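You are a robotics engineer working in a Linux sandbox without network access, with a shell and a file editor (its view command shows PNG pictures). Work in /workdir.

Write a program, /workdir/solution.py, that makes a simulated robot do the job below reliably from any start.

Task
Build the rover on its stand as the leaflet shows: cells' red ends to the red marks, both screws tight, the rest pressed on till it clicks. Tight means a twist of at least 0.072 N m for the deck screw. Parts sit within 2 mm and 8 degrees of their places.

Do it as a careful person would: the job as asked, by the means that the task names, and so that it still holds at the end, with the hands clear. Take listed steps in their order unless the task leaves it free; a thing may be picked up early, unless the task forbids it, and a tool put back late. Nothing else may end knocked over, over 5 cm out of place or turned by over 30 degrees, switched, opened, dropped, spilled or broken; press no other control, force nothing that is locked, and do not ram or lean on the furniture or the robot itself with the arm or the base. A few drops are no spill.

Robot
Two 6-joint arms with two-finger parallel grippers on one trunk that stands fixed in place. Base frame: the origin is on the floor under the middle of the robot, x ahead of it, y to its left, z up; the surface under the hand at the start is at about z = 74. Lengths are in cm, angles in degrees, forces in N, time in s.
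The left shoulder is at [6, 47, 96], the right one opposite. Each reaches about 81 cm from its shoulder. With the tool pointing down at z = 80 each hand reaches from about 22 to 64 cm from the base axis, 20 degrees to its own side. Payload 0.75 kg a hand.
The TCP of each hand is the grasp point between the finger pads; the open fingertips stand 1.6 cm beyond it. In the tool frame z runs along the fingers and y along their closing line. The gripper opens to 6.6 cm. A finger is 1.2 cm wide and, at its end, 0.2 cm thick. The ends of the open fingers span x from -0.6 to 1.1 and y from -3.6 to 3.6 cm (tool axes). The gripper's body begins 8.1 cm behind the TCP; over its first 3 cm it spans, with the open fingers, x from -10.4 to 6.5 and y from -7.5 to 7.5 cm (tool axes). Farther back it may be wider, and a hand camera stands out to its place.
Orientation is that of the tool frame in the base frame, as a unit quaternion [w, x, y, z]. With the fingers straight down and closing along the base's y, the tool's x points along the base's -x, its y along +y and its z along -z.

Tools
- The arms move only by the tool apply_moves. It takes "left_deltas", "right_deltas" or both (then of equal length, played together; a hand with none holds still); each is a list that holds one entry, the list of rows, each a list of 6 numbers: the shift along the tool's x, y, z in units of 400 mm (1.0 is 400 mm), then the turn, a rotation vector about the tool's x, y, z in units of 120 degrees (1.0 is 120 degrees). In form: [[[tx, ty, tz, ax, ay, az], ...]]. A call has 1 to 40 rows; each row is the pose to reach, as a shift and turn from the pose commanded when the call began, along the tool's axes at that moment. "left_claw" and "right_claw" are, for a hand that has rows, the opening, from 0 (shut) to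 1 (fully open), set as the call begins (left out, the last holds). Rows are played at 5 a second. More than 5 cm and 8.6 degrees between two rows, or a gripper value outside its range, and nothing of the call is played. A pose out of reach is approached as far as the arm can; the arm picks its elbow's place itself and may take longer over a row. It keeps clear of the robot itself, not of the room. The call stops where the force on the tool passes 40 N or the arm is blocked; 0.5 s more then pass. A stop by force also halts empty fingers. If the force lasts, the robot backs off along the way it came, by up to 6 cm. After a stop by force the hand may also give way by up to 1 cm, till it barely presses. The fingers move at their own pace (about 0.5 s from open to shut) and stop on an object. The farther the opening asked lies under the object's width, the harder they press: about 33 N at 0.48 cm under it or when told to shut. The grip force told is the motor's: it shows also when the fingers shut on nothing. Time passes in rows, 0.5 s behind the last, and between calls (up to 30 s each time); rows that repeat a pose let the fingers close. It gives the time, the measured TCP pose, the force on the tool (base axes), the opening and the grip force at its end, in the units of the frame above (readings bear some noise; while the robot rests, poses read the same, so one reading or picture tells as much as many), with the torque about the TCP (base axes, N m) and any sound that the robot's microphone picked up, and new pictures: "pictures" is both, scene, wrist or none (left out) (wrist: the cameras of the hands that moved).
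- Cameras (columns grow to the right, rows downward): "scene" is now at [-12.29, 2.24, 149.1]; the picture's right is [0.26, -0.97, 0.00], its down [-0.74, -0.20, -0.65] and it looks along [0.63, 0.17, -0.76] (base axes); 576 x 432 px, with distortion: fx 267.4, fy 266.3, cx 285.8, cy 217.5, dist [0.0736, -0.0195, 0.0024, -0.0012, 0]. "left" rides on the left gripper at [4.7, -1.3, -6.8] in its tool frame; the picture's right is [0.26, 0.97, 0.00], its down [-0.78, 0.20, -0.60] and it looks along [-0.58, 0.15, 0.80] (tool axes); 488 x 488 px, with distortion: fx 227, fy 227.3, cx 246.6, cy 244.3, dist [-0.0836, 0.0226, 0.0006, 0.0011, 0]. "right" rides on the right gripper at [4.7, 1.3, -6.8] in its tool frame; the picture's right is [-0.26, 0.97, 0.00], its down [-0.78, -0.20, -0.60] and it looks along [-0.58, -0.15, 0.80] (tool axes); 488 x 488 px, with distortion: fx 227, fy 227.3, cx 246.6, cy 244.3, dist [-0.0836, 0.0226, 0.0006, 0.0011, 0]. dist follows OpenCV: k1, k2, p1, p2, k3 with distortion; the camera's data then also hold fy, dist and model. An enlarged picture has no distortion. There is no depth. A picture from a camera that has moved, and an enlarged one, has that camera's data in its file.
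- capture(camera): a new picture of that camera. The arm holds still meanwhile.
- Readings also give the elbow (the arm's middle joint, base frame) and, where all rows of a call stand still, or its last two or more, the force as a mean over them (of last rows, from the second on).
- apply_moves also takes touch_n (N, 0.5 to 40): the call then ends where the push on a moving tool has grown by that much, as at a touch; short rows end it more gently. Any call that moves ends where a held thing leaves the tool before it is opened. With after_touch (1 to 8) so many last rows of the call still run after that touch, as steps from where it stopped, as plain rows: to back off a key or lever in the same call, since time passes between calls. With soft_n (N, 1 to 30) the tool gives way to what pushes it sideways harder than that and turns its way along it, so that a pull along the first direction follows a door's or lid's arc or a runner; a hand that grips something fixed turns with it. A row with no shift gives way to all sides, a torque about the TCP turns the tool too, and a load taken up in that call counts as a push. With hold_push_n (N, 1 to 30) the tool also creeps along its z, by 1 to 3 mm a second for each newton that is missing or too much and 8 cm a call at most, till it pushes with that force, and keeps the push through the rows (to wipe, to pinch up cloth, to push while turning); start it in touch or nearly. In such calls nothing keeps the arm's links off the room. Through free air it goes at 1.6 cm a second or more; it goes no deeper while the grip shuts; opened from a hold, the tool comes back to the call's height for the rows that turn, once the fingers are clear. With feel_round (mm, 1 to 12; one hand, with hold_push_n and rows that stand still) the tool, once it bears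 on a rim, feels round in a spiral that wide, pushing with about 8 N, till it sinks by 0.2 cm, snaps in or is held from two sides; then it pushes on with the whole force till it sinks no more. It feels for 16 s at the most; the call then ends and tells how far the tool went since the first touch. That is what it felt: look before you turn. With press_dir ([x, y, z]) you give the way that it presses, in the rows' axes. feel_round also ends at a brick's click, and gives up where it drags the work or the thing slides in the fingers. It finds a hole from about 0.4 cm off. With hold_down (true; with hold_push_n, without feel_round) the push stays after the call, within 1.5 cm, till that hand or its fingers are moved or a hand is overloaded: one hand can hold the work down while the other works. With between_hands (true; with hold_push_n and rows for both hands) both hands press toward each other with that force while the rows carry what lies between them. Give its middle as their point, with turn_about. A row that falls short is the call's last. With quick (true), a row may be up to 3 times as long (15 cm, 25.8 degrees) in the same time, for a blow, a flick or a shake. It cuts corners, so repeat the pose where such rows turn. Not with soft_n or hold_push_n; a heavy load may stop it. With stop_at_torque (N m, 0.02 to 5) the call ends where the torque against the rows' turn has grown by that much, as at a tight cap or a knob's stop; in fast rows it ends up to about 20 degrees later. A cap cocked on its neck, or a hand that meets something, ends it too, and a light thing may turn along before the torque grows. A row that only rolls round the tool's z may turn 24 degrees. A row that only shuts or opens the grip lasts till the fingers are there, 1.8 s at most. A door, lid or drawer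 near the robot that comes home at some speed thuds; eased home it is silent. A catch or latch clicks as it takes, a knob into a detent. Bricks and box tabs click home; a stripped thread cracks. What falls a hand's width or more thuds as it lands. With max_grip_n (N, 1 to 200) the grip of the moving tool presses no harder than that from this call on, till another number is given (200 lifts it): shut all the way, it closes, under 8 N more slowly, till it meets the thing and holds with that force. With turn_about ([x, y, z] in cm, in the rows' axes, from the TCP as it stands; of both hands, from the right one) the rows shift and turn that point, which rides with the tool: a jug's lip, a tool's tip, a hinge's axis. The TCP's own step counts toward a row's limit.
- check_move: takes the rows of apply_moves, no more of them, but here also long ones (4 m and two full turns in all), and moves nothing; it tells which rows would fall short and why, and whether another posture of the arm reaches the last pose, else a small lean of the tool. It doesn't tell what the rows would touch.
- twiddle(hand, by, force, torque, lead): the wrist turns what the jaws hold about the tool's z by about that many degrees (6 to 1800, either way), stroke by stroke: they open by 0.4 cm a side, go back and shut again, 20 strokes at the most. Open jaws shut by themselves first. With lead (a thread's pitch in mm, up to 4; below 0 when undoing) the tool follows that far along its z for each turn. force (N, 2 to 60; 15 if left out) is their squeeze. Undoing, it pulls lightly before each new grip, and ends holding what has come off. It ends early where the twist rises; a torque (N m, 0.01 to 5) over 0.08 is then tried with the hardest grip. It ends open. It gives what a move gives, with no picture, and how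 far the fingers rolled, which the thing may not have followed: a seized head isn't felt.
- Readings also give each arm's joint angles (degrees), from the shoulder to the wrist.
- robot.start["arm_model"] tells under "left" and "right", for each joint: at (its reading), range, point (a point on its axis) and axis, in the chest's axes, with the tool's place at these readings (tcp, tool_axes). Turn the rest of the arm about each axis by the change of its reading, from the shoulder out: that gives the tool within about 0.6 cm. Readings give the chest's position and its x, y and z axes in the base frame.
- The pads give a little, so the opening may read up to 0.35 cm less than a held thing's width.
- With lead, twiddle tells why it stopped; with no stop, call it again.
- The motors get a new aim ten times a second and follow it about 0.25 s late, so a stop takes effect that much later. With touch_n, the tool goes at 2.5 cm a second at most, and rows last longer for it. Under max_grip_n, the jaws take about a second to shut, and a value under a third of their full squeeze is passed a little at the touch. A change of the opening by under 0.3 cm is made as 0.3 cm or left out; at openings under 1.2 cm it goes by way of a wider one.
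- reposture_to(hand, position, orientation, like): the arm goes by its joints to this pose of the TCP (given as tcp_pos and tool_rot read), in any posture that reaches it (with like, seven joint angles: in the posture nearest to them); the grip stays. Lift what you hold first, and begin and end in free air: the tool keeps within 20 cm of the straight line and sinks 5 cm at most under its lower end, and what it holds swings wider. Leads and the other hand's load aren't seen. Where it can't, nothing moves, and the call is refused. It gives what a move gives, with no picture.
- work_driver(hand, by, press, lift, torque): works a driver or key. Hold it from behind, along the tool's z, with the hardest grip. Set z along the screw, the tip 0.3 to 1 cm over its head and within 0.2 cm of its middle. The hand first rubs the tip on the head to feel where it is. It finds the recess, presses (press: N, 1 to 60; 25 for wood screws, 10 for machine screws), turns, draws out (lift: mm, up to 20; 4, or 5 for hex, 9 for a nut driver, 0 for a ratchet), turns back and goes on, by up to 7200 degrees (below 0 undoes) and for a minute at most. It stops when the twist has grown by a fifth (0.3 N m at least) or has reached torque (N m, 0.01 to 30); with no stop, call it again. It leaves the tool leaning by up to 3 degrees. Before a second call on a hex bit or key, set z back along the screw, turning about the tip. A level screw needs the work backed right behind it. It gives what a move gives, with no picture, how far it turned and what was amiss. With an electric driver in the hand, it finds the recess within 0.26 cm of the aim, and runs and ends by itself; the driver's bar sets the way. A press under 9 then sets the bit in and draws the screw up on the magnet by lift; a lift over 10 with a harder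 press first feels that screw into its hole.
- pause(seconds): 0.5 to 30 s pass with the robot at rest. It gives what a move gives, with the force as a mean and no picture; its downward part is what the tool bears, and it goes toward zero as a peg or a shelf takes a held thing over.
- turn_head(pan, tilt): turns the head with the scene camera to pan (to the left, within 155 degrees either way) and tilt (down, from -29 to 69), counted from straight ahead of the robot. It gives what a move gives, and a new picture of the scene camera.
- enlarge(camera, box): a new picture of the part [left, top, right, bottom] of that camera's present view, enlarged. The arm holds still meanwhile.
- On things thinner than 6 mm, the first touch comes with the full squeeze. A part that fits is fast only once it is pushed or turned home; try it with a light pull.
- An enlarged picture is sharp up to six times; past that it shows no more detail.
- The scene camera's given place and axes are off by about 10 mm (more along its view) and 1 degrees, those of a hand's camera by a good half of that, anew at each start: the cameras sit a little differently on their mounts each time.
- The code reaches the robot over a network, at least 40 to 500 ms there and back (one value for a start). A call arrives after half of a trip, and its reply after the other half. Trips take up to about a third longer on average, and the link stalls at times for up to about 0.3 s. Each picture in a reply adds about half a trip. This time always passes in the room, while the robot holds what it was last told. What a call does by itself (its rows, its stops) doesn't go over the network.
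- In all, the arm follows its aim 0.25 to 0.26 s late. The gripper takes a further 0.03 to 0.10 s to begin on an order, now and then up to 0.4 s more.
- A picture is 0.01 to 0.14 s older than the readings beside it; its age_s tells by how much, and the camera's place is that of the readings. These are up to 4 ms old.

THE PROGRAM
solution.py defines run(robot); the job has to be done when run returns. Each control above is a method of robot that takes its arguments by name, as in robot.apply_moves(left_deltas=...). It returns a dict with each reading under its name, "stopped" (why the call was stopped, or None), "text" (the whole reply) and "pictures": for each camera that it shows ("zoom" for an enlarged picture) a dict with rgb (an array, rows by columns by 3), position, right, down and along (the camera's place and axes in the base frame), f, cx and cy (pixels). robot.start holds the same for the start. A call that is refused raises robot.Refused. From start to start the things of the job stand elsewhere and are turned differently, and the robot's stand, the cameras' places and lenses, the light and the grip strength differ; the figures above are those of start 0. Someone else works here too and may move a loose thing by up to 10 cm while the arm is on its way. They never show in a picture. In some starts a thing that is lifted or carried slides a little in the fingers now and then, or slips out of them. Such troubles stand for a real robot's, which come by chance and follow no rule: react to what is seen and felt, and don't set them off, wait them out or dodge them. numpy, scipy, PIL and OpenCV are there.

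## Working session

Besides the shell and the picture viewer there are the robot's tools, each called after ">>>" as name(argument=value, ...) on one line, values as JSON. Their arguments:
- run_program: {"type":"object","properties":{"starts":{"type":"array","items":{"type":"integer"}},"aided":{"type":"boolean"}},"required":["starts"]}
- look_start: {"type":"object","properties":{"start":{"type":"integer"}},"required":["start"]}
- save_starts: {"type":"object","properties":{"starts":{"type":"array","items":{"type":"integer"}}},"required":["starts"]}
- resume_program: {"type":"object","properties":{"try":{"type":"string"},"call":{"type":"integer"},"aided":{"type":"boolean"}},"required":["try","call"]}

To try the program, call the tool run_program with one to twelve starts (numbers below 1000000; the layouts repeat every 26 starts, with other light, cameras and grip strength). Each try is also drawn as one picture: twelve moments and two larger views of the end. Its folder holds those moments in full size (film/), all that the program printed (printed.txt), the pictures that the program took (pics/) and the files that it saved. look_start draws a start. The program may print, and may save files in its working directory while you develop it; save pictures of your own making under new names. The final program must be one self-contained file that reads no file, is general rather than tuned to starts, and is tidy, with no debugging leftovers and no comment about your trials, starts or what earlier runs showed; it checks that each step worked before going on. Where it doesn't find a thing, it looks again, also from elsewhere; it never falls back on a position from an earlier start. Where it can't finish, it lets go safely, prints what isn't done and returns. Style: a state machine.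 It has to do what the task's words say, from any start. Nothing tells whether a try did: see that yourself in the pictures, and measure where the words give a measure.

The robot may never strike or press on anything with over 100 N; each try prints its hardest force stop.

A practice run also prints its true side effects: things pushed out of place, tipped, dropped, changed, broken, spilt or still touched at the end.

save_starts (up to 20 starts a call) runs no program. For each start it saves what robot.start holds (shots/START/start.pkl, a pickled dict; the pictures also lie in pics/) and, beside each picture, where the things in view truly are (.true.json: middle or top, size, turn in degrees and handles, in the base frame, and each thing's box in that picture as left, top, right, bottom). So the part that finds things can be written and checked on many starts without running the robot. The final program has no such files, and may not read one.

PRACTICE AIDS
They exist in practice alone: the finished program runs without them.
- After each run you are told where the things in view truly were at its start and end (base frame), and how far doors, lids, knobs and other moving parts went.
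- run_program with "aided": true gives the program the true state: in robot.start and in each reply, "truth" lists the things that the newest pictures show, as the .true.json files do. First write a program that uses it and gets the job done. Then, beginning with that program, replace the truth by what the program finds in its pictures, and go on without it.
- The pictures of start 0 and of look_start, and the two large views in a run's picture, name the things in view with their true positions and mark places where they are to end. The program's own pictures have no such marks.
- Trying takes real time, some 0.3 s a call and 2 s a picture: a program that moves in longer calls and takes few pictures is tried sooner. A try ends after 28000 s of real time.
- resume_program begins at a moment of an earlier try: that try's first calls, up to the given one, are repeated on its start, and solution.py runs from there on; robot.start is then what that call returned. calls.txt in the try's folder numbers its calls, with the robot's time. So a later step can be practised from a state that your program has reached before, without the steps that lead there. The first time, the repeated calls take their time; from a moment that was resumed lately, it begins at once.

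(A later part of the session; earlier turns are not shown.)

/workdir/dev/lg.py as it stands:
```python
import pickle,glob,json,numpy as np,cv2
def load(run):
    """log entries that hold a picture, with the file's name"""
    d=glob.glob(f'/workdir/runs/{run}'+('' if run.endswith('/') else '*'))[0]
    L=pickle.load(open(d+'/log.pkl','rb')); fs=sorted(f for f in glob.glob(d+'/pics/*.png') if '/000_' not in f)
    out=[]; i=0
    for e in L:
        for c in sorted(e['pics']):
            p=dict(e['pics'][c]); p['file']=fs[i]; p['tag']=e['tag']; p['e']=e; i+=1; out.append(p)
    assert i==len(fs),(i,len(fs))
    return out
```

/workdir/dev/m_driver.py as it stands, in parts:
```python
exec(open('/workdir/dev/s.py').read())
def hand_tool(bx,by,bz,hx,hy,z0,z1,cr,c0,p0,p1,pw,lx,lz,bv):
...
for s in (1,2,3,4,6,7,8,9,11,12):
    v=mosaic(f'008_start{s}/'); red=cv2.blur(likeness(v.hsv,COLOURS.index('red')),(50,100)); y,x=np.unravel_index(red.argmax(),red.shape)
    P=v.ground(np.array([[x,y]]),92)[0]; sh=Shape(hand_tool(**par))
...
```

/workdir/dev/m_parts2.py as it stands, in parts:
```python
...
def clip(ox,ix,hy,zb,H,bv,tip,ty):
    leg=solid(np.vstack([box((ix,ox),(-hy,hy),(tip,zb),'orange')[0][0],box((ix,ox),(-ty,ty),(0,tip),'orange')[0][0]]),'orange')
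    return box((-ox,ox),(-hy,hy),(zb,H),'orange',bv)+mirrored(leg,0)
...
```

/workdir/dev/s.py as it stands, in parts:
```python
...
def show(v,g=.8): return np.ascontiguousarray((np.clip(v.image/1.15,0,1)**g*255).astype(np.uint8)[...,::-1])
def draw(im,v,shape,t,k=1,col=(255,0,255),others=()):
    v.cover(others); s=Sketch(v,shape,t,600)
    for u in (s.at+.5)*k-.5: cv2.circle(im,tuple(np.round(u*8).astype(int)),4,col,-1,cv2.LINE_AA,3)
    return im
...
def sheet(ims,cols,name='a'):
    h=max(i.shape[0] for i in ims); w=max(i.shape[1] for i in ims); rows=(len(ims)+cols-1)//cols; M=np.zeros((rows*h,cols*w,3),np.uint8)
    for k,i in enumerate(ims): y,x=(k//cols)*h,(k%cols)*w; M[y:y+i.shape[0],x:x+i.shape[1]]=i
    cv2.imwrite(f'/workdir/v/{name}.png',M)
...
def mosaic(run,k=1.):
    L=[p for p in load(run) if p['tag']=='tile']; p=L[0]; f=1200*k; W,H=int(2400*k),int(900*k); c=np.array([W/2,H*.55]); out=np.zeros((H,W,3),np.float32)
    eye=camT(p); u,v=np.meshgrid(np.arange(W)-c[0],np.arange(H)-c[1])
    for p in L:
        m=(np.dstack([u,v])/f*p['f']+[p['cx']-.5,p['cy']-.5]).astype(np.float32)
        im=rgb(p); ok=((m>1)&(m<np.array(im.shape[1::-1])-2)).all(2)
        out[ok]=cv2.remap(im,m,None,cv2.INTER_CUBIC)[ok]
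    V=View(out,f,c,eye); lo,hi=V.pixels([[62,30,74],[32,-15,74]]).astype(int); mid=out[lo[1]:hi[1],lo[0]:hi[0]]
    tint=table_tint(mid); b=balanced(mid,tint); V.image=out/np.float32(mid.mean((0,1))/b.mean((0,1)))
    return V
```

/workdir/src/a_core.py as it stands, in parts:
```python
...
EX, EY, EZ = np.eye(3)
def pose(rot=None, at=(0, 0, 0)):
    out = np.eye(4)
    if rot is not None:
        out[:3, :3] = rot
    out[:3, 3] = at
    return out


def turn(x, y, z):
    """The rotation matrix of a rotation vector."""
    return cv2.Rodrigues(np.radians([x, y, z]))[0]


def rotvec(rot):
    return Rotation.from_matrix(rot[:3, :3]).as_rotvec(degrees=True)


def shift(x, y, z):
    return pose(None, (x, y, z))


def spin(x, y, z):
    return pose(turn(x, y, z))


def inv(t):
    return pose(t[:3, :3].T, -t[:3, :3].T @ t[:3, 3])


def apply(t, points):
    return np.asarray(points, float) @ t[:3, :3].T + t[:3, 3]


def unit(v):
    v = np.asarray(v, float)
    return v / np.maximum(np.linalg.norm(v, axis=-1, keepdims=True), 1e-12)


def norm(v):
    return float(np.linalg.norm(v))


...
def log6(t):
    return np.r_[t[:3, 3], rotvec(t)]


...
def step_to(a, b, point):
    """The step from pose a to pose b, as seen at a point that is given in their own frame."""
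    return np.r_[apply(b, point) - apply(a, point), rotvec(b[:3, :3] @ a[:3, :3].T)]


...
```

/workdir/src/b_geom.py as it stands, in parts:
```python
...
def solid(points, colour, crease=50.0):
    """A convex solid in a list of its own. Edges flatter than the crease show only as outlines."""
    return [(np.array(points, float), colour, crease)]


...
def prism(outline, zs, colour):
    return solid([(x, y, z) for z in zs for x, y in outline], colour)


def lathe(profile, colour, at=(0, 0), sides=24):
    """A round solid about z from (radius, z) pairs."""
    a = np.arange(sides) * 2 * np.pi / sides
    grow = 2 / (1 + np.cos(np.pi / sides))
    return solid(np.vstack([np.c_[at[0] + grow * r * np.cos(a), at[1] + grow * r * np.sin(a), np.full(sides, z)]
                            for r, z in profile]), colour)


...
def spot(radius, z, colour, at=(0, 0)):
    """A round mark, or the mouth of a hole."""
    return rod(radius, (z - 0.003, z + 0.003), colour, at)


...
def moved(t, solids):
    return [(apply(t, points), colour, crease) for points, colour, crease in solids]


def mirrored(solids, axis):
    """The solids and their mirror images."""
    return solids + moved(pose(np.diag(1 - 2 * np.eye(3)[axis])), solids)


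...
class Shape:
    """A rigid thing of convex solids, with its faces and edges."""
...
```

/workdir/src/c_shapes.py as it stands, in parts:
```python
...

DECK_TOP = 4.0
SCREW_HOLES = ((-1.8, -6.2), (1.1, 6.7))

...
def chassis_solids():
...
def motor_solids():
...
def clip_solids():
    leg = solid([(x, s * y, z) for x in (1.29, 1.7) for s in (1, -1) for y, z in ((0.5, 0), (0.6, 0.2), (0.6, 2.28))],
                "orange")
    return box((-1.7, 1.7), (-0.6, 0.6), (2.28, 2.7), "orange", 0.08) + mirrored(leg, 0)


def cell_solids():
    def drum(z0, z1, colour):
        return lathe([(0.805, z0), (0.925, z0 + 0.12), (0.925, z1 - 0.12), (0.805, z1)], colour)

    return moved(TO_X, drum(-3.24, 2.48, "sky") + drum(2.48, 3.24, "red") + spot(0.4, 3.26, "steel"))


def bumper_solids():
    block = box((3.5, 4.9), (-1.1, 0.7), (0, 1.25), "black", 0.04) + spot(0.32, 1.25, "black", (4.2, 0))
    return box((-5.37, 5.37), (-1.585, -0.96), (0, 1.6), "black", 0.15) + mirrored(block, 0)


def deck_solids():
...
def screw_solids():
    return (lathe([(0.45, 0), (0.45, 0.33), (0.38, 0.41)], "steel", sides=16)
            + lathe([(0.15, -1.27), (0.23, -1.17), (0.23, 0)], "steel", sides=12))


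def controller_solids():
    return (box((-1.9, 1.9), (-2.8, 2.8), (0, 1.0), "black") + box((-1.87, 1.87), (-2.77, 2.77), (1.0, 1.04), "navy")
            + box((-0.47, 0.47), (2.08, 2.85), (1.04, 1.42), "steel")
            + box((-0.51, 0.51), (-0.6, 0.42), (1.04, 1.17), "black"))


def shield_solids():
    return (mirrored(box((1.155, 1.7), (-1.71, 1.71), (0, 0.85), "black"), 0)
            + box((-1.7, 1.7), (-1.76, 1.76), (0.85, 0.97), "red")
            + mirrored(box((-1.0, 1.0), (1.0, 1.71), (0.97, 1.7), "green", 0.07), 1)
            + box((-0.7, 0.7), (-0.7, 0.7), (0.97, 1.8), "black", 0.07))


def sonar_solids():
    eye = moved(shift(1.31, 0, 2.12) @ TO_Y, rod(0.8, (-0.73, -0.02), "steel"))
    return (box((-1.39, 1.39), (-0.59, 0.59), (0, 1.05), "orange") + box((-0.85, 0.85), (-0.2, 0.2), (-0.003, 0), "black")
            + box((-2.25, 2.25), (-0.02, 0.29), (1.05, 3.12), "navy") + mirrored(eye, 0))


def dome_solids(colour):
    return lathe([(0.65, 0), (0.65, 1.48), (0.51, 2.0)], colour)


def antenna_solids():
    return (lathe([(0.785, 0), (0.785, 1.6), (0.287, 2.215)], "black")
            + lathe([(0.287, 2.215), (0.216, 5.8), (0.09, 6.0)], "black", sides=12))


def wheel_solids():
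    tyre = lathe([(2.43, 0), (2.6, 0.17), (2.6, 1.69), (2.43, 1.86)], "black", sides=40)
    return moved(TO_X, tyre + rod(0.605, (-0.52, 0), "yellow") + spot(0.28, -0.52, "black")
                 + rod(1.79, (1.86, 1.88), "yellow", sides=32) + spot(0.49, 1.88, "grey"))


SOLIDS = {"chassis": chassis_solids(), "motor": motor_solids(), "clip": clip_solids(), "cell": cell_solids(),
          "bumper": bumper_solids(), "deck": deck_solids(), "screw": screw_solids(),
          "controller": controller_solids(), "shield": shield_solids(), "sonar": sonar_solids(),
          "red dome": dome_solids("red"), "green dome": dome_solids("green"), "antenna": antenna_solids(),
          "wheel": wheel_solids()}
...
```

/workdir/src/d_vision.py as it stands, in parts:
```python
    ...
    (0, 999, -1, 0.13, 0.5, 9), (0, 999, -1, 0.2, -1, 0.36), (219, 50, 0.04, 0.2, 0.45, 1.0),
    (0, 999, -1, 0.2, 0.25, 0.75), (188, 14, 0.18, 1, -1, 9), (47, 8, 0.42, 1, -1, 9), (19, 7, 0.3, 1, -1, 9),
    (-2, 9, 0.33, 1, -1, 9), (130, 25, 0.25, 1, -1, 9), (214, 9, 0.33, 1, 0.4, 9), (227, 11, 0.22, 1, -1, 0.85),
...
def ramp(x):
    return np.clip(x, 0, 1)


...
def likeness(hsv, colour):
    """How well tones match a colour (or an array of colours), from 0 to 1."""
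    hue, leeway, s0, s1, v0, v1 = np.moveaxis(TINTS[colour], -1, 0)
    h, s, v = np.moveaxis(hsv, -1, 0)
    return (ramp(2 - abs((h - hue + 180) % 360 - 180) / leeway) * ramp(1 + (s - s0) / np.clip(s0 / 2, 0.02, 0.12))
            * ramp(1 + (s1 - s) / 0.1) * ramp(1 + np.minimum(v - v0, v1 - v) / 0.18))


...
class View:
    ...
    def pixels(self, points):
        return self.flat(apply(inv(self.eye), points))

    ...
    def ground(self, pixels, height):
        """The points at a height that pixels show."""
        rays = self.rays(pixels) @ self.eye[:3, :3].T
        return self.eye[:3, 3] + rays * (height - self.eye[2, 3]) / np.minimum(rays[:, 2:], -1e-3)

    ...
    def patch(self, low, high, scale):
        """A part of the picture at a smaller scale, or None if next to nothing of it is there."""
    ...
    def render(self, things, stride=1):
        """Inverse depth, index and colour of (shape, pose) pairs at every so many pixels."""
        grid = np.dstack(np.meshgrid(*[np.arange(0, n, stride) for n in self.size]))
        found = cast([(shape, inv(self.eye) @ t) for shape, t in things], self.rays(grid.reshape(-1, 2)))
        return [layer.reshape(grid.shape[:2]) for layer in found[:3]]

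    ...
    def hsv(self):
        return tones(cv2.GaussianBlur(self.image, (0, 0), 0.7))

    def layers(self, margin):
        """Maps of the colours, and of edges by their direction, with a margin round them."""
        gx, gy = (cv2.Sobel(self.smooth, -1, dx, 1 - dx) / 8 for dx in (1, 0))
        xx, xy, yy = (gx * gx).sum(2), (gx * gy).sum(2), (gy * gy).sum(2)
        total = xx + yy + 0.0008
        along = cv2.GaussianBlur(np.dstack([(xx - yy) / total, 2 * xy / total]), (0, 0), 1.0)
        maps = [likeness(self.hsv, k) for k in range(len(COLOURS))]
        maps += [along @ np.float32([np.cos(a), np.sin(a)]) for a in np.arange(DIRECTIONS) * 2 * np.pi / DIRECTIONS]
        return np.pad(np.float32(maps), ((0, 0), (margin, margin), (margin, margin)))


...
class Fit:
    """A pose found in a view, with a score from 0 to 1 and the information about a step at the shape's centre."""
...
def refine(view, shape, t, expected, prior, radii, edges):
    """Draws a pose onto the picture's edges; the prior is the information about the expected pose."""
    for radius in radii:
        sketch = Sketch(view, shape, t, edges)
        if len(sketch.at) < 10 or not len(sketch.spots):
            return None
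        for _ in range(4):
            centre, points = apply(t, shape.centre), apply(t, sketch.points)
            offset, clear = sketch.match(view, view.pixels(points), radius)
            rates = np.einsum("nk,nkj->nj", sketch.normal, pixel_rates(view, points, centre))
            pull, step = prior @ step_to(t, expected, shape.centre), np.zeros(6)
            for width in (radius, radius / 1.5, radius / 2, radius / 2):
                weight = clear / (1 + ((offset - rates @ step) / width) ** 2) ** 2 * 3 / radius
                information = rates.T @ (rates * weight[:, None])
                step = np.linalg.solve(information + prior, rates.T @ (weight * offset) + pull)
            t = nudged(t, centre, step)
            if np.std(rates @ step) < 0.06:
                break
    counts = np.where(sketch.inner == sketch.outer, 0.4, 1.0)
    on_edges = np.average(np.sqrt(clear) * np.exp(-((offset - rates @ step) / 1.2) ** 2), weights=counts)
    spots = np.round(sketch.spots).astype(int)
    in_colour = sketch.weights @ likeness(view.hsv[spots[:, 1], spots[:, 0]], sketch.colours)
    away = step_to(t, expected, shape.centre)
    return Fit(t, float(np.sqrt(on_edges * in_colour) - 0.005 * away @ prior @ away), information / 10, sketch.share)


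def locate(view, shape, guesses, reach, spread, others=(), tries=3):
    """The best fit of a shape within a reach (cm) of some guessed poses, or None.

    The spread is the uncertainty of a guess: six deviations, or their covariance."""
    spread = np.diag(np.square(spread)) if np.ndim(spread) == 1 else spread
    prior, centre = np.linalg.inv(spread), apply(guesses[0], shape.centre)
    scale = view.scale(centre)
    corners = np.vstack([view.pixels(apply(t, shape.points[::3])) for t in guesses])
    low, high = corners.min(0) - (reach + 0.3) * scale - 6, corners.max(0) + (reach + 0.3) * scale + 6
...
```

```bash
cd /workdir; python3 - <<'EOF'
p='/workdir/src/c_shapes.py'; s=open(p).read()
s=s.replace("DECK_TOP = 4.0\n","TABLE_TOP, PLATE_HEIGHT, DECK_TOP = 74.0, 3.0, 4.0\n")
i=s.index('SOLIDS = {')
s=s[:i]+'''def driver_solids():
    """The electric driver, from the tip of its bit."""
    return (lathe([(0.05, 0), (0.29, 0.5), (0.29, 7.0)], "steel", sides=12) + rod(1.43, (7.0, 8.75), "black")
            + box((-2.09, 2.09), (-2.09, 2.09), (8.75, 19.8), "red", 0.47)
            + mirrored(box((2.0, 2.11), (-1.32, 1.32), (10.2, 16.7), "black"), 0)
            + box((-0.39, 0.39), (-3.1, 0), (7.5, 8.3), "red"))


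def stand_solids():
    cheek = box((5.45, 5.85), (-0.8, 0.8), (-2.8, 0), "steel")
    return (box((-4.93, 4.93), (-8.07, 8.77), (-3, -2.75), "steel") + box((-4, 4), (-5.5, 2.5), (-2.75, -0.3), "black")
            + mirrored(moved(shift(0, -3.7, 0), cheek) + moved(shift(0, 0.5, 0), cheek), 0)
            + box((-1, 1), (-7.68, -7.28), (-2.8, 0), "steel") + box((-1, 1), (7.9, 8.3), (-2.8, 0), "steel"))


def leaflet_solids():
    """The board with the leaflet's grid and its darkest pictures, from the middle of its front edge."""
    def printed(outline, colour):
        return prism(outline, (0, 0.02), colour)

    out = box((-21, 21), (0, 29.7), (-0.5, 0), "table") + box((-21, 21), (-0.3, 0), (-0.5, 0), "black")
    for y in (0.8, 9.5, 18.1, 26.8):
        out += box((-20, 20), (y - 0.04, y + 0.04), (0, 0.02), "table")
    for x in (-20, -12, -4, 4, 12, 20):
        out += box((x - 0.04, x + 0.04), (9.5 if x > 0 else 0.8, 26.8), (0, 0.02), "table")
    out += printed([(-19.7, 20.9), (-16, 23.5), (-12.4, 21.2), (-15.7, 19)], "teal")
    out += printed([(5.7, 22.4), (7.1, 23.8), (10.2, 22.6), (9, 20.8)], "sky")
    return moved(shift(0, 0, 0.3) @ spin(60.5, 0, 0), out) + box((-21, 21), (1, 15), (0, 0.4), "table")


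def finger_solids(opening):
    """The fingers in the frame of their tips: first their ends, then their roots."""
    def section(back, grow=0.0):
        return [(x, opening / 2 + y, -back) for x in (-0.5 - 0.365 * back - grow, 0.5 + 0.195 * back + grow)
                for y in (0.103 * back, 0.143 + 0.448 * back + grow)]

    root = solid(section(4.0, 0.05) + section(7.0, 0.2) + [(x, y, -9.7) for x, y, _ in section(5.5)], "black")
    return mirrored(solid(section(0) + section(4.2), "black", 30), 1), mirrored(root, 1)


SOLIDS = {"chassis": chassis_solids(), "motor": motor_solids(), "clip": clip_solids(), "cell": cell_solids(),
          "bumper": bumper_solids(), "deck": deck_solids(), "screw": screw_solids(),
          "controller": controller_solids(), "shield": shield_solids(), "sonar": sonar_solids(),
          "red dome": dome_solids("red"), "green dome": dome_solids("green"), "antenna": antenna_solids(),
          "wheel": wheel_solids(), "driver": driver_solids(), "stand": stand_solids(), "leaflet": leaflet_solids(),
          "holder": box((-5.28, 5.28), (-3.5, 3.5), (0, 7.07), "wood") + spot(0.5, 7.07, "black"),
          "platform": box((-30, 14.5), (-75, 75), (74, 84), "black")}
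IN_HOLDER = shift(0, 0, 3.0)
SOLIDS["driver in holder"] = SOLIDS["holder"] + moved(IN_HOLDER, SOLIDS["driver"])
SHAPES = {name: Shape(solids) for name, solids in SOLIDS.items()}


def resting(kind, down, raised=0.0):
    """The pose of a part that lies on the face nearest to a direction, with its centre over the origin."""
    shape = SHAPES[kind]
    faces = ConvexHull(shape.points).equations
    face = faces[(faces[:, :3] @ unit(down)).argmax()]
    t = pose(Rotation.align_vectors([-EZ], [face[:3]])[0].as_matrix())
    return shift(*-apply(t, shape.centre)[:2], raised - face[3]) @ t


# For each kind of part: the colour to look for, and how it can lie. First come the ways in which the kit is laid out.
LOOKS = {"motor": ("yellow", [-EZ, EZ], [-EX]), "clip": ("orange", [EY], [-EZ, EZ, EX]), "cell": ("sky", [-EZ], []),
         "bumper": ("black", [-EZ], [(0, 0.2, 1), -EY, EY]), "deck": ("grey", [-EZ], []),
         "screw": ("steel", [(0, 1, -0.2)], [EZ]), "controller": ("navy", [-EZ], [EZ, EX, -EX]),
         "shield": ("green", [-EZ], [EZ, EX]), "sonar": ("navy", [(0, -1, -0.08)], [-EZ, (0, 1, 0.15)]),
         "red dome": ("red", [EY], [-EZ]), "green dome": ("green", [EY], [-EZ]), "antenna": ("black", [EY], [-EZ]),
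         "wheel": ("black", [], [EX, (-1, 0, -0.25)])}
USUAL_RESTS = {kind: [resting(kind, down) for down in usual] for kind, (_, usual, _) in LOOKS.items()}
USUAL_RESTS["wheel"].append(resting("wheel", -EZ, 0.4))
USUAL_RESTS["deck"].append(resting("deck", -EZ, 1.2))
RESTS = {kind: USUAL_RESTS[kind] + [resting(kind, down) for down in rare] for kind, (_, _, rare) in LOOKS.items()}
'''
open(p,'w').write(s)
EOF
cat >> src/d_vision.py <<'EOF'


def seeds(view, colour, size, height, others, allowed, count):
    """Places at a height where a view shows a patch of a colour, about size cm across, that the others don't explain."""
    scale = view.scale(view.ground(view.size[None] / 2, height)[0])
    small = view.patch((0, 0), view.size, min(1.0, max(3.0, 7 / size) / scale))
    blur = size * scale * small.focal / view.focal / 2.5
    strength = likeness(small.hsv, COLOURS.index(colour))
    if colour == "steel":
        value = small.hsv[..., 2]
        around = cv2.morphologyEx(value, cv2.MORPH_CLOSE, np.ones((int(blur * 3) | 1,) * 2))
        strength = ramp((around - value) / 0.4) * ramp((around - 0.45) / 0.2) * ramp(3 - small.hsv[..., 1] / 0.12)
    known = cv2.resize(np.uint8(small.render(others, 2)[1] >= 0), None, fx=2, fy=2)[:small.size[1], :small.size[0]]
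    strength = strength * (1 - cv2.dilate(known, np.ones((3, 3))))
    blob = cv2.GaussianBlur(strength, (0, 0), blur) - 0.9 * cv2.GaussianBlur(strength, (0, 0), 2 * blur)
    rows, columns = np.nonzero((blob == ndimage.maximum_filter(blob, int(blur * 4) | 1)) & (blob > 0.02))
    order = np.argsort(-blob[rows, columns])
    places = small.ground(np.c_[columns, rows][order], height)
    return places[allowed(places)][:count]


def yawed(rests, place, step=15):
    """Resting poses at a place on the table, turned all round."""
    return [shift(place[0], place[1], TABLE_TOP) @ spin(0, 0, yaw) @ rest for rest in rests for yaw in range(0, 360, step)]


def search(view, kind, rests, others, allowed, count, sway=0.3):
    """Fits of a part that lies on the table where the view shows its colour; the best comes first."""
    shape = SHAPES[kind]
    size = np.sqrt(np.prod(np.sort(shape.high - shape.low)[1:])) * 0.75
    height = TABLE_TOP + apply(rests[0], shape.centre)[2]
    slope = 6 if kind == "deck" else 2
    fits = [locate(view, shape, yawed(rests, place, 10 if shape.radius > 4 else 15), 0.3 + 0.7 * shape.radius,
                   (3, 3, sway, slope, slope, 10), others)
            for place in seeds(view, LOOKS[kind][0], size, height, others, allowed, count)]
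    return sorted((fit for fit in fits if fit and fit.share > 0.3), key=lambda fit: -fit.score)
EOF
cat > dev/t3.py <<'EOF'
exec(open('/workdir/dev/s.py').read())
ims=[]
def allowed(P): return (P[:,0]>20)&(P[:,0]<78)&(abs(P[:,1])<66)
for s in sys.argv[1:]:
    v=mosaic(f'008_start{s}/'); t0=time.time()
    others=[(SHAPES['platform'],np.eye(4))]
    fits=[locate(v,SHAPES['chassis'],[shift(P[0],P[1],77)@spin(0,0,a)@shift(*((v.eye[:3,3]-P)@turn(0,0,a)*k)) for a in range(-110,-69,5) for k in(-.03,0,.03)],5,[3,3,3,1,1,3]) for P in seeds(v,'teal',9,77,others,allowed,4)]
    f=max(filter(None,fits),key=lambda f:f.score); print(s,'chassis',[round(f.score,2) for f in fits if f],round(time.time()-t0,1))
    d=v.ground(v.pixels(f.pose[None,:3,3]),77)[0]; R=shift(*d)@spin(0,0,rotvec(f.pose)[2]); v.eye=R@inv(f.pose)@v.eye
    others+=[(SHAPES['chassis'],R),(SHAPES['stand'],R)]; found=[]
    fits=[locate(v,SHAPES['leaflet'],[shift(x,d[1]+y,74)@spin(0,0,a) for a in range(-120,-59,4)],9,[3,3,.3,.5,.5,3]) for x in(d[0]+18,d[0]+28) for y in(-7,7)]
    f=max(filter(None,fits),key=lambda f:f.score); print('leaflet',[round(f.score,2) for f in fits if f],log6(inv(R)@f.pose),round(time.time()-t0,1)); others.append((SHAPES['leaflet'],f.pose))
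    fits=[locate(v,SHAPES['driver in holder'],[shift(P[0],P[1],74)@spin(0,0,a) for a in range(-180,180,8)],4,[3,3,.3,.5,.5,10]) for P in seeds(v,'red',7,92,others,allowed,2)]
    f=max(filter(None,fits),key=lambda f:f.score); print('driver',[round(f.score,2) for f in fits if f],log6(f.pose),round(time.time()-t0,1)); others.append((SHAPES['driver in holder'],f.pose))
    for kind,n in(('deck',1),('wheel',2),('motor',2),('cell',2),('controller',1),('sonar',1),('shield',1),('bumper',1),('antenna',1),('clip',2),('red dome',1),('green dome',1),('screw',2)):
        fits=search(v,kind,USUAL_RESTS[kind],others,allowed,n+(6 if kind=='screw' else 3)); got=[]
        for f in fits:
            if len(got)<n and f.score>.5 and all(norm(apply(f.pose,SHAPES[kind].centre)-apply(g.pose,SHAPES[kind].centre))>1 for g in got): got.append(f)
        print(' ',kind,[round(f.score,2) for f in fits],len(got),round(time.time()-t0,1),end=';')
        for f in got: others.append((SHAPES[kind],f.pose)); found.append((kind,f))
    print(); im=show(v)
    for sh,t in others[1:]: draw(im,v,sh,t)
    for kind,f in found: cv2.putText(im,f'{kind[:4]} {f.score:.2f}',tuple((v.pixels(f.pose[:3,3])+[15,-15]).astype(int)),0,.5,(255,0,0),1)
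    c=int(v.pixels(d)[0]); ims.append(im[170:760,max(c-650,0):c+750])
sheet(ims,1)
EOF
python3 dev/t3.py 1 2 6
```

```text
1 chassis [0.89, 0.31, 0.29] 1.2
leaflet [0.57, 0.59, 0.57, 0.54] [ 0.01 20.5  -2.51 -0.19 -0.2  -0.13] 1.7
driver [0.92] [ 51.29 -41.07  73.89   0.19  -0.2  -89.65] 1.9
  deck [0.85, 0.38, 0.3, 0.22] 1 3.0;  wheel [0.91, 0.89, 0.68, 0.43, 0.42] 2 3.4;  motor [0.83, 0.82, 0.29, 0.28, 0.26] 2 3.9;  cell [0.95, 0.94, 0.46, 0.43, 0.37] 2 4.3;  controller [0.85, 0.35] 1 4.4;  sonar [0.79] 1 4.5;  shield [0.76, 0.34, 0.19] 1 4.8;  bumper [0.63, 0.6, 0.56, 0.51] 1 5.2;  antenna [0.9, 0.69, 0.58, 0.54] 1 5.4;  clip [0.96, 0.92, 0.43, 0.39] 2 5.7;  red dome [0.83, 0.45] 1 5.8;  green dome [0.87, 0.34, 0.34, 0.3] 1 6.1;  screw [0.85, 0.8, 0.74, 0.56, 0.53, 0.51, 0.5, 0.49] 2 6.5;
2 chassis [0.87, 0.32, 0.25] 1.3
leaflet [0.52, 0.5, 0.48, 0.49] [ 0.29 20.25 -2.63  0.02  0.08 -7.  ] 1.7
driver [0.9] [ 52.62 -29.72  73.73   0.23  -0.17 -89.44] 1.9
  deck [0.85, 0.27, 0.19, 0.19] 1 3.3;  wheel [0.93, 0.9, 0.71, 0.37, 0.29] 2 3.7;  motor [0.76, 0.75, 0.32, 0.3, 0.27] 2 4.2;  cell [0.94, 0.89, 0.41, 0.39, 0.22] 2 4.5;  controller [0.82, 0.44, 0.24] 1 4.8;  sonar [0.77, 0.34, 0.13] 1 5.0;  shield [0.88, 0.22] 1 5.2;  bumper [0.66, 0.65, 0.58, 0.58] 1 5.5;  antenna [0.89, 0.77, 0.69, 0.48] 1 5.7;  clip [0.96, 0.93, 0.29] 2 5.9;  red dome [0.82] 1 6.0;  green dome [0.79, 0.26, 0.07, 0.05] 1 6.2;  screw [0.88, 0.86, 0.84, 0.84, 0.81, 0.79, 0.58, 0.48] 2 6.6;
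6 chassis [0.89, 0.33] 0.7
leaflet [0.42, 0.52, 0.44, 0.53] [-3.79 24.27 -4.   -0.11 -0.09  4.36] 1.2
driver [0.93, 0.16] [  47.12  -23.15   73.68    0.21   -0.15 -101.55] 1.5
  deck [0.9, 0.33, 0.33, 0.3] 1 2.8;  wheel [0.91, 0.9, 0.33, 0.33, 0.26] 2 3.3;  motor [0.89, 0.88, 0.34, 0.28, 0.26] 2 3.8;  cell [0.91, 0.89, 0.46, 0.39] 2 4.0;  controller [0.88, 0.45] 1 4.2;  sonar [0.87, 0.52] 1 4.4;  shield [0.78, 0.78, 0.33, 0.19] 1 4.7;  bumper [0.64, 0.64, 0.59, 0.58] 1 5.0;  antenna [0.78, 0.68, 0.47, 0.47] 1 5.3;  clip [0.95, 0.95] 2 5.4;  red dome [0.78, 0.38] 1 5.5;  green dome [0.85, 0.29, 0.14] 1 5.7;  screw [0.85, 0.83, 0.82, 0.8, 0.77, 0.64, 0.6, 0.53] 2 6.1;
```

View /workdir/v/a.png

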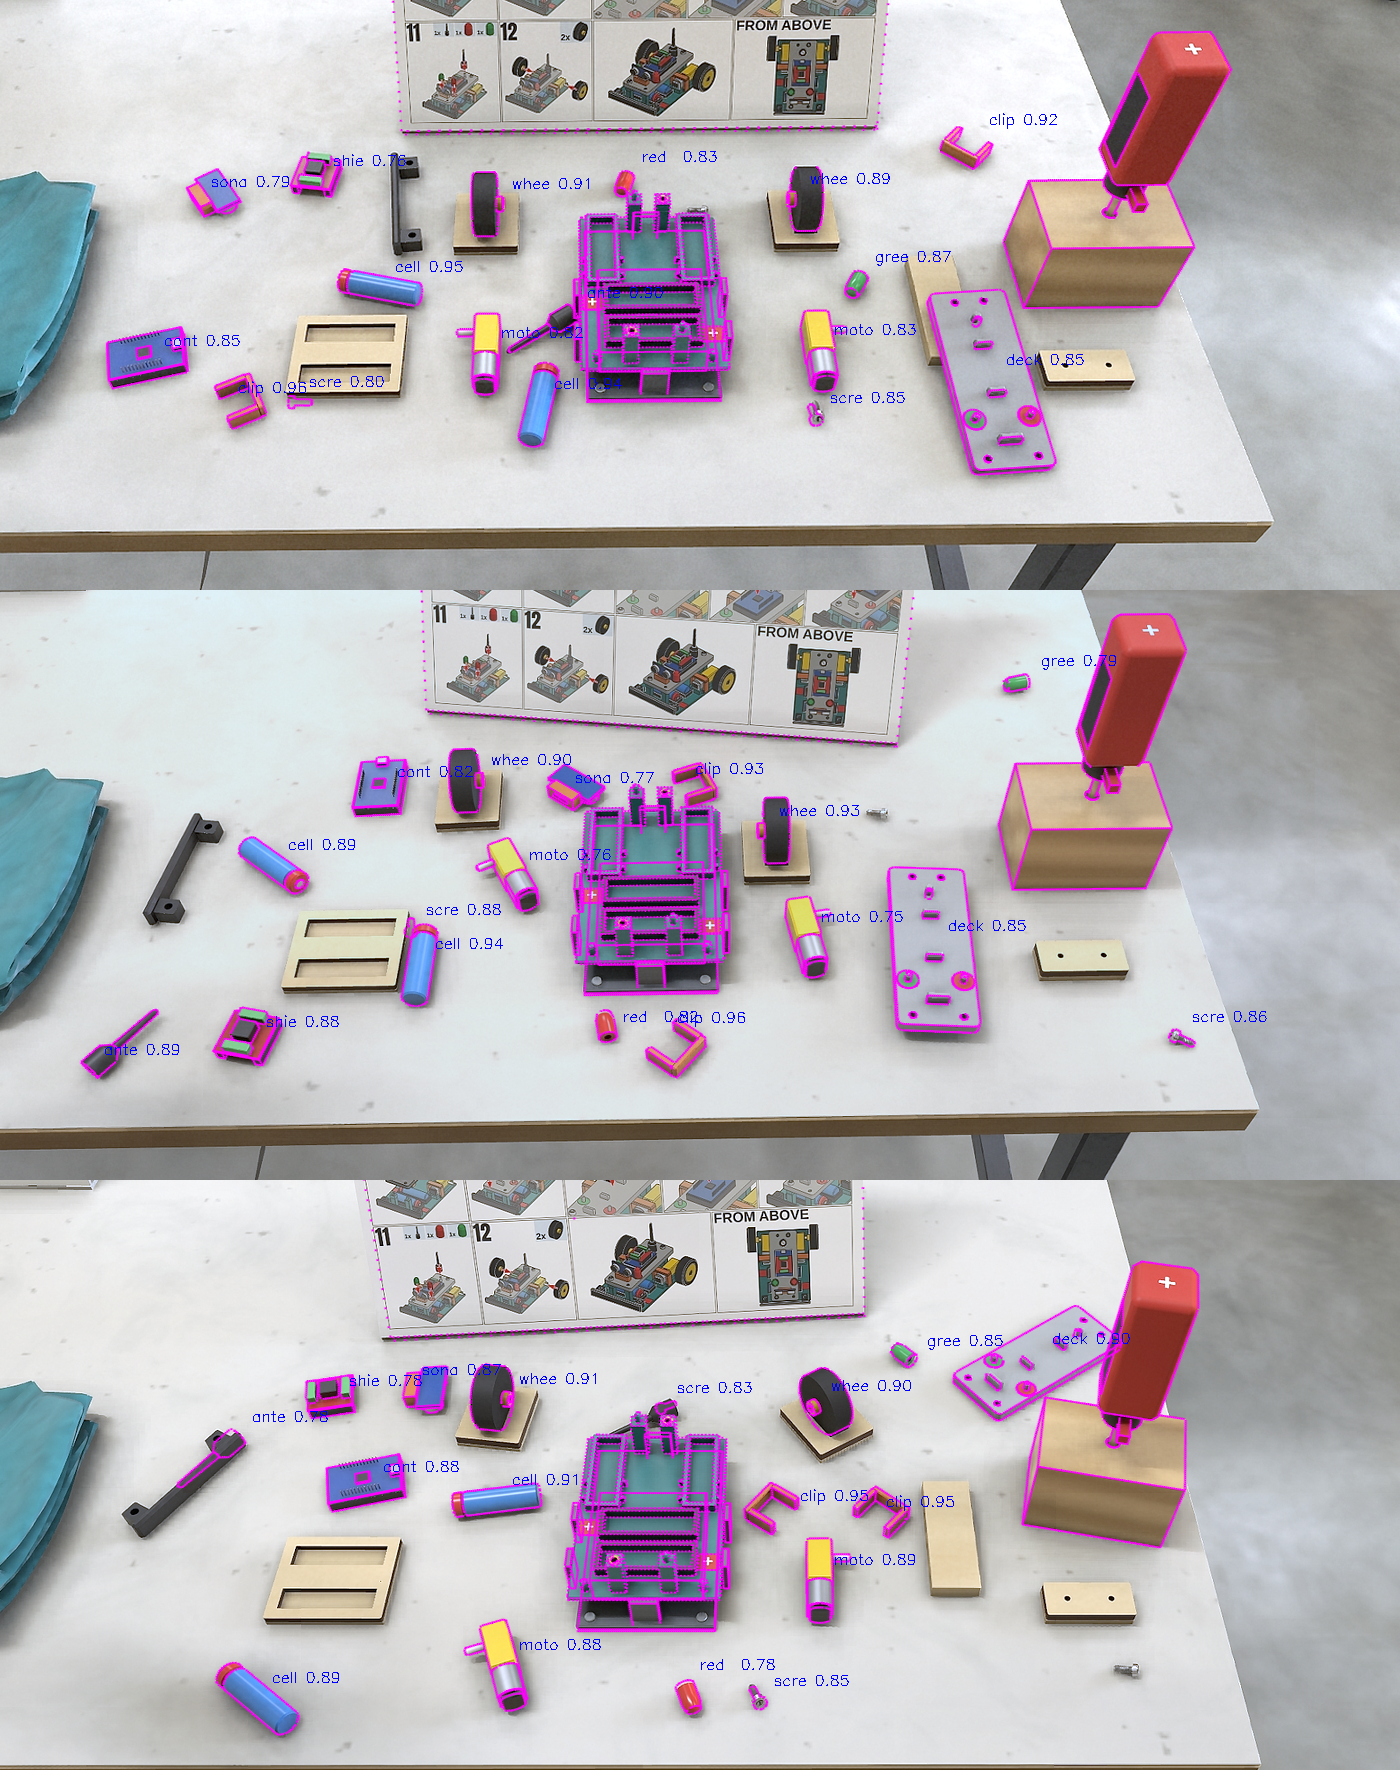

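```bash
cd /workdir; python3 - <<'EOF'
p='/workdir/src/d_vision.py'; s=open(p).read()
old=s[s.index("    counts = np.where(sketch.inner"):s.index("def locate(")]
new='''    counts = np.where(sketch.inner == sketch.outer, 0.4, 1.0)
    on_edges = np.average(np.sqrt(clear) * np.exp(-((offset - rates @ step) / 1.2) ** 2), weights=counts)
    in_colour = sketch.weights @ view.shows(sketch.spots, sketch.colours)
    rim = (sketch.outer < 0) & (sketch.behind < 0)
    beyond = (sketch.at + (2 + 0.2 * view.scale(centre)) * sketch.normal)[rim]
    spill = view.shows(beyond, sketch.inner[rim]).sum() / (rim.sum() + 10)
    away = step_to(t, expected, shape.centre)
    score = np.sqrt(on_edges * in_colour) - 0.5 * spill - 0.004 * away @ prior @ away
    return Fit(t, float(score), information / 10, sketch.share)


'''
s=s.replace(old,new)
s=s.replace('''    def layers(self, margin):''','''    def shows(self, pixels, colours):
        at = np.clip(np.round(pixels).astype(int), 0, self.size - 1)
        return likeness(self.hsv[at[:, 1], at[:, 0]], colours)

    def unexplained(self, things, margin):
        """A mask of the pixels that are not on the things, nor within a margin of them."""
        known = cv2.resize(np.uint8(self.render(things, 2)[1] >= 0), None, fx=2, fy=2)[:self.size[1], :self.size[0]]
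        return 1 - cv2.dilate(known, np.ones((2 * margin + 1,) * 2))

    def layers(self, margin):''')
s=s.replace('''    known = cv2.resize(np.uint8(small.render(others, 2)[1] >= 0), None, fx=2, fy=2)[:small.size[1], :small.size[0]]
    strength = strength * (1 - cv2.dilate(known, np.ones((3, 3))))
''','''    strength = strength * small.unexplained(others, 1)
''')
s=s.replace("(0, 999, -1, 0.2, 0.25, 0.75)","(0, 999, -1, 0.2, 0.25, 0.65)")
s+='''

def lumps(view, others, allowed):
    """Shapes for what else lies on the table: low wooden rests, and soft things."""
    small = view.patch((0, 0), view.size, 0.5)
    free, out = small.unexplained(others, 1), []
    for colour, seen_height, height in (("wood", 0.7, 1.2), ("teal", 2.0, 5.0)):
        mask = np.uint8(likeness(small.hsv, COLOURS.index(colour)) > 0.6) * free
        mask = cv2.morphologyEx(cv2.morphologyEx(mask, cv2.MORPH_OPEN, np.ones((3, 3))), cv2.MORPH_CLOSE, np.ones((5, 5)))
        for contour in cv2.findContours(mask, cv2.RETR_EXTERNAL, cv2.CHAIN_APPROX_SIMPLE)[0]:
            hull = cv2.convexHull(contour)[:, 0]
            low, high = (np.float32(small.ground(hull, TABLE_TOP + z)[:, :2]) for z in (0, seen_height))
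            area, outline = cv2.intersectConvexConvex(low, high) if len(hull) > 2 else (0, None)
            if 3 < area < 900 and np.ptp(low, axis=0).max() < 45 and allowed(np.c_[low, low[:, 0]]).any():
                out.append(Shape(prism(outline[:, 0], (TABLE_TOP, TABLE_TOP + height), colour)))
    return out
'''
open(p,'w').write(s)
p='/workdir/dev/s.py'; s=open(p).read()
s=s.replace("    return V\n","    V.image[out.sum(2)==0]=.9\n    return V\n"); open(p,'w').write(s)
p='/workdir/dev/t3.py'; s=open(p).read()
s=s.replace("        fits=search(","        if kind=='bumper': others+=[(sh,np.eye(4)) for sh in lumps(v,others,allowed)]\n        fits=search(").replace("[round(f.score,2) for f in fits],len(got),round(time.time()-t0,1)","[round(f.score,2) for f in fits[:n+2]]")
open(p,'w').write(s)
EOF
python3 dev/t3.py 1 2 6 8 9 11 12 3 4 7; python3 -c "
import cv2; a=cv2.imread('v/a.png'); cv2.imwrite('v/b.png',a[590*7:])"
```

```text
1 chassis [0.88, 0.13, 0.06] 1.1
leaflet [0.42, 0.46, 0.43, 0.39] [ 0.01 20.53 -2.54 -0.03 -0.27 -0.22] 1.7
driver [0.91] [ 51.3  -41.07  73.87   0.22  -0.18 -89.65] 1.9
  deck [0.85, 0.22, 0.09];  wheel [0.91, 0.86, 0.54, 0.41];  motor [0.68, 0.61, 0.15, 0.14];  cell [0.95, 0.94, 0.36, 0.36];  controller [0.86, 0.35];  sonar [0.75];  shield [0.73, 0.32, 0.2];  bumper [0.44, 0.31, 0.27];  antenna [0.79, 0.63, 0.39];  clip [0.96, 0.92];  red dome [0.82, 0.47];  green dome [0.87];  screw [0.79, 0.7, 0.69, 0.69];
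2 chassis [0.86, 0.09, 0.03] 1.2
leaflet [0.42, 0.37, 0.37, 0.39] [ 0.29 20.26 -2.64  0.02  0.07 -6.98] 1.8
driver [0.9] [ 52.62 -29.73  73.74   0.2   -0.19 -89.44] 2.0
  deck [0.85, 0.22, 0.07];  wheel [0.92, 0.88, 0.61, 0.39];  motor [0.6, 0.58, 0.18, 0.16];  cell [0.94, 0.89, 0.41, 0.32];  controller [0.82, 0.44, 0.22];  sonar [0.74, 0.37, 0.21];  shield [0.87, 0.21];  bumper [0.44, 0.37, 0.36];  antenna [0.83, 0.51, 0.49];  clip [0.95, 0.92];  red dome [0.82];  green dome [0.79];  screw [0.84, 0.81, 0.8, 0.76];
6 chassis [0.88, 0.15] 0.8
leaflet [0.32, 0.37, 0.34, 0.45] [-3.94 22.79 -2.61  0.01  0.05  4.51] 1.3
driver [0.93, 0.17] [  47.11  -23.15   73.67    0.21   -0.13 -101.55] 1.6
  deck [0.89, 0.16, 0.13];  wheel [0.9, 0.88, 0.31, 0.28];  motor [0.65, 0.63, 0.21, 0.13];  cell [0.91, 0.89, 0.41, 0.38];  controller [0.88, 0.4];  sonar [0.84, 0.52];  shield [0.77, 0.77, 0.33];  bumper [0.45, 0.43, 0.36];  antenna [0.57, 0.49, 0.23];  clip [0.95, 0.94];  red dome [0.78, 0.39];  green dome [0.82];  screw [0.81, 0.76, 0.75, 0.72];
8 chassis [0.82, 0.13, 0.08] 1.1
leaflet [0.37, 0.51, 0.37, 0.4] [-4.89 21.54 -2.52 -0.02  0.1  -0.66] 1.7
driver [0.86] [ 65.06 -27.99  73.87   0.12  -0.05 -74.08] 1.9
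  deck [0.8, 0.23, 0.23];  wheel [0.92, 0.85, 0.6, 0.45];  motor [0.72, 0.58, 0.23, 0.14];  cell [0.92, 0.89, 0.44, 0.38];  controller [0.88, 0.35, 0.28];  sonar [0.72, 0.22];  shield [0.85, 0.84, 0.22];  bumper [0.43, 0.41, 0.29];  antenna [0.89, 0.66, 0.63];  clip [0.94, 0.93, 0.18];  red dome [0.84];  green dome [0.77];  screw [0.76, 0.75, 0.69, 0.67];
9 chassis [0.8, 0.1, 0.04] 1.1
leaflet [0.26, 0.32, 0.25, 0.41] [ -7.09  25.55  -3.76  -0.29  -0.2  -14.96] 1.6
driver [0.89] [ 46.41 -29.59  73.87   0.15  -0.18 -83.7 ] 1.8
  deck [0.82, 0.27, 0.14];  wheel [0.85, 0.8, 0.6, 0.4];  motor [0.69, 0.54, 0.15, 0.15];  cell [0.9, 0.87, 0.36, 0.32];  controller [0.81, 0.3];  sonar [0.77];  shield [0.79, 0.18];  bumper [0.91, 0.91, 0.82];  antenna [0.83, 0.35, 0.32];  clip [0.94, 0.94, 0.93, 0.12];  red dome [0.75];  green dome [0.74];  screw [0.8, 0.79, 0.74, 0.7];
11 chassis [0.89, 0.13, 0.08] 1.2
leaflet [0.44, 0.42, 0.46, 0.46] [-5.6  25.99 -3.11  0.03  0.02 -4.02] 1.7
driver [0.89] [ 51.   -29.52  73.81   0.12  -0.14 -89.57] 1.9
  deck [0.86, 0.16, -0.01];  wheel [0.88, 0.84, 0.59, 0.38];  motor [0.69, 0.64, 0.26, 0.13];  cell [0.94, 0.93, 0.38, 0.38];  controller [0.83, 0.36];  sonar [0.75];  shield [0.8, 0.8, 0.33];  bumper [0.93, 0.4, 0.32];  antenna [0.84, 0.32, 0.29];  clip [0.96, 0.95, 0.09];  red dome [0.79, 0.49];  green dome [0.85, 0.32];  screw [0.83, 0.81, 0.77, 0.73];
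12 chassis [0.81, 0.12, 0.05] 1.0
leaflet [0.42, 0.39, 0.4, 0.45] [-1.51 25.11 -2.54  0.15 -0.05  4.8 ] 1.5
driver [0.91, 0.22] [ 48.69 -29.25  73.87   0.06  -0.18 -92.64] 1.7
  deck [0.82, 0.14, -0.02];  wheel [0.91, 0.88, 0.62, 0.21];  motor [0.72, 0.65, 0.23, 0.19];  cell [0.91, 0.89, 0.44, 0.37];  controller [0.79, 0.35];  sonar [0.83];  shield [0.72, 0.32, 0.19];  bumper [0.92, 0.42, 0.34];  antenna [0.86, 0.57, 0.34];  clip [0.96, 0.94, 0.2, 0.12];  red dome [0.88, 0.37];  green dome [0.75];  screw [0.78, 0.75, 0.75, 0.62];
3 chassis [0.86, 0.11, 0.1] 1.2
leaflet [0.4, 0.37, 0.36, 0.36] [ 2.02 19.99 -3.01 -0.13 -0.21 -0.81] 1.8
driver [0.92] [  61.9   -39.76   73.7     0.09   -0.19 -104.83] 2.0
  deck [0.85, 0.21, 0.14];  wheel [0.9, 0.84, 0.55, 0.35];  motor [0.68, 0.67, 0.25, 0.24];  cell [0.92, 0.9, 0.4, 0.31];  controller [0.83, 0.38];  sonar [0.69, 0.47];  shield [0.76, 0.31, 0.19];  bumper [0.32, 0.29, 0.28];  antenna [0.61, 0.58, 0.34];  clip [0.96, 0.93, 0.19, 0.19];  red dome [0.8];  green dome [0.77];  screw [0.73, 0.73, 0.68, 0.66];
4 chassis [0.87] 0.3
leaflet [0.28, 0.36, 0.28, 0.33] [-13.28  23.25  -2.79   0.09  -0.23  -2.3 ] 0.8
driver [0.9] [ 50.9  -17.09  73.69   0.17   0.   -87.19] 1.0
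  deck [0.86, 0.13, -0.03];  wheel [0.88, 0.47, 0.45, 0.4];  motor [0.7, 0.63, 0.29, 0.17];  cell [0.93, 0.93, 0.39, 0.35];  controller [0.82, 0.36];  sonar [0.76];  shield [0.79];  bumper [0.46, 0.43, 0.32];  antenna [0.94, 0.49, 0.47];  clip [0.95, 0.92];  red dome [0.78, 0.48];  green dome [0.96];  screw [0.79, 0.78, 0.78, 0.62];
7 chassis [0.86, 0.13] 0.8
leaflet [0.5, 0.48, 0.47, 0.46] [ 1.27 20.78 -2.62  0.04  0.1   0.44] 1.3
driver [0.86] [  46.92  -23.52   73.68    0.12   -0.19 -125.39] 1.5
  deck [0.84, 0.15, 0.11];  wheel [0.88, 0.86, 0.36, 0.27];  motor [0.73, 0.71, 0.21, 0.16];  cell [0.91, 0.91, 0.91, 0.42];  controller [0.79, 0.33, 0.28];  sonar [0.79, 0.26, 0.23];  shield [0.77, 0.3, 0.28];  bumper [0.85, 0.85, 0.31];  antenna [0.88, 0.51, 0.28];  clip [0.95, 0.93, 0.24, 0.17];  red dome [0.84, 0.33, 0.31];  green dome [0.75];  screw [0.83, 0.75, 0.73, 0.73];
```

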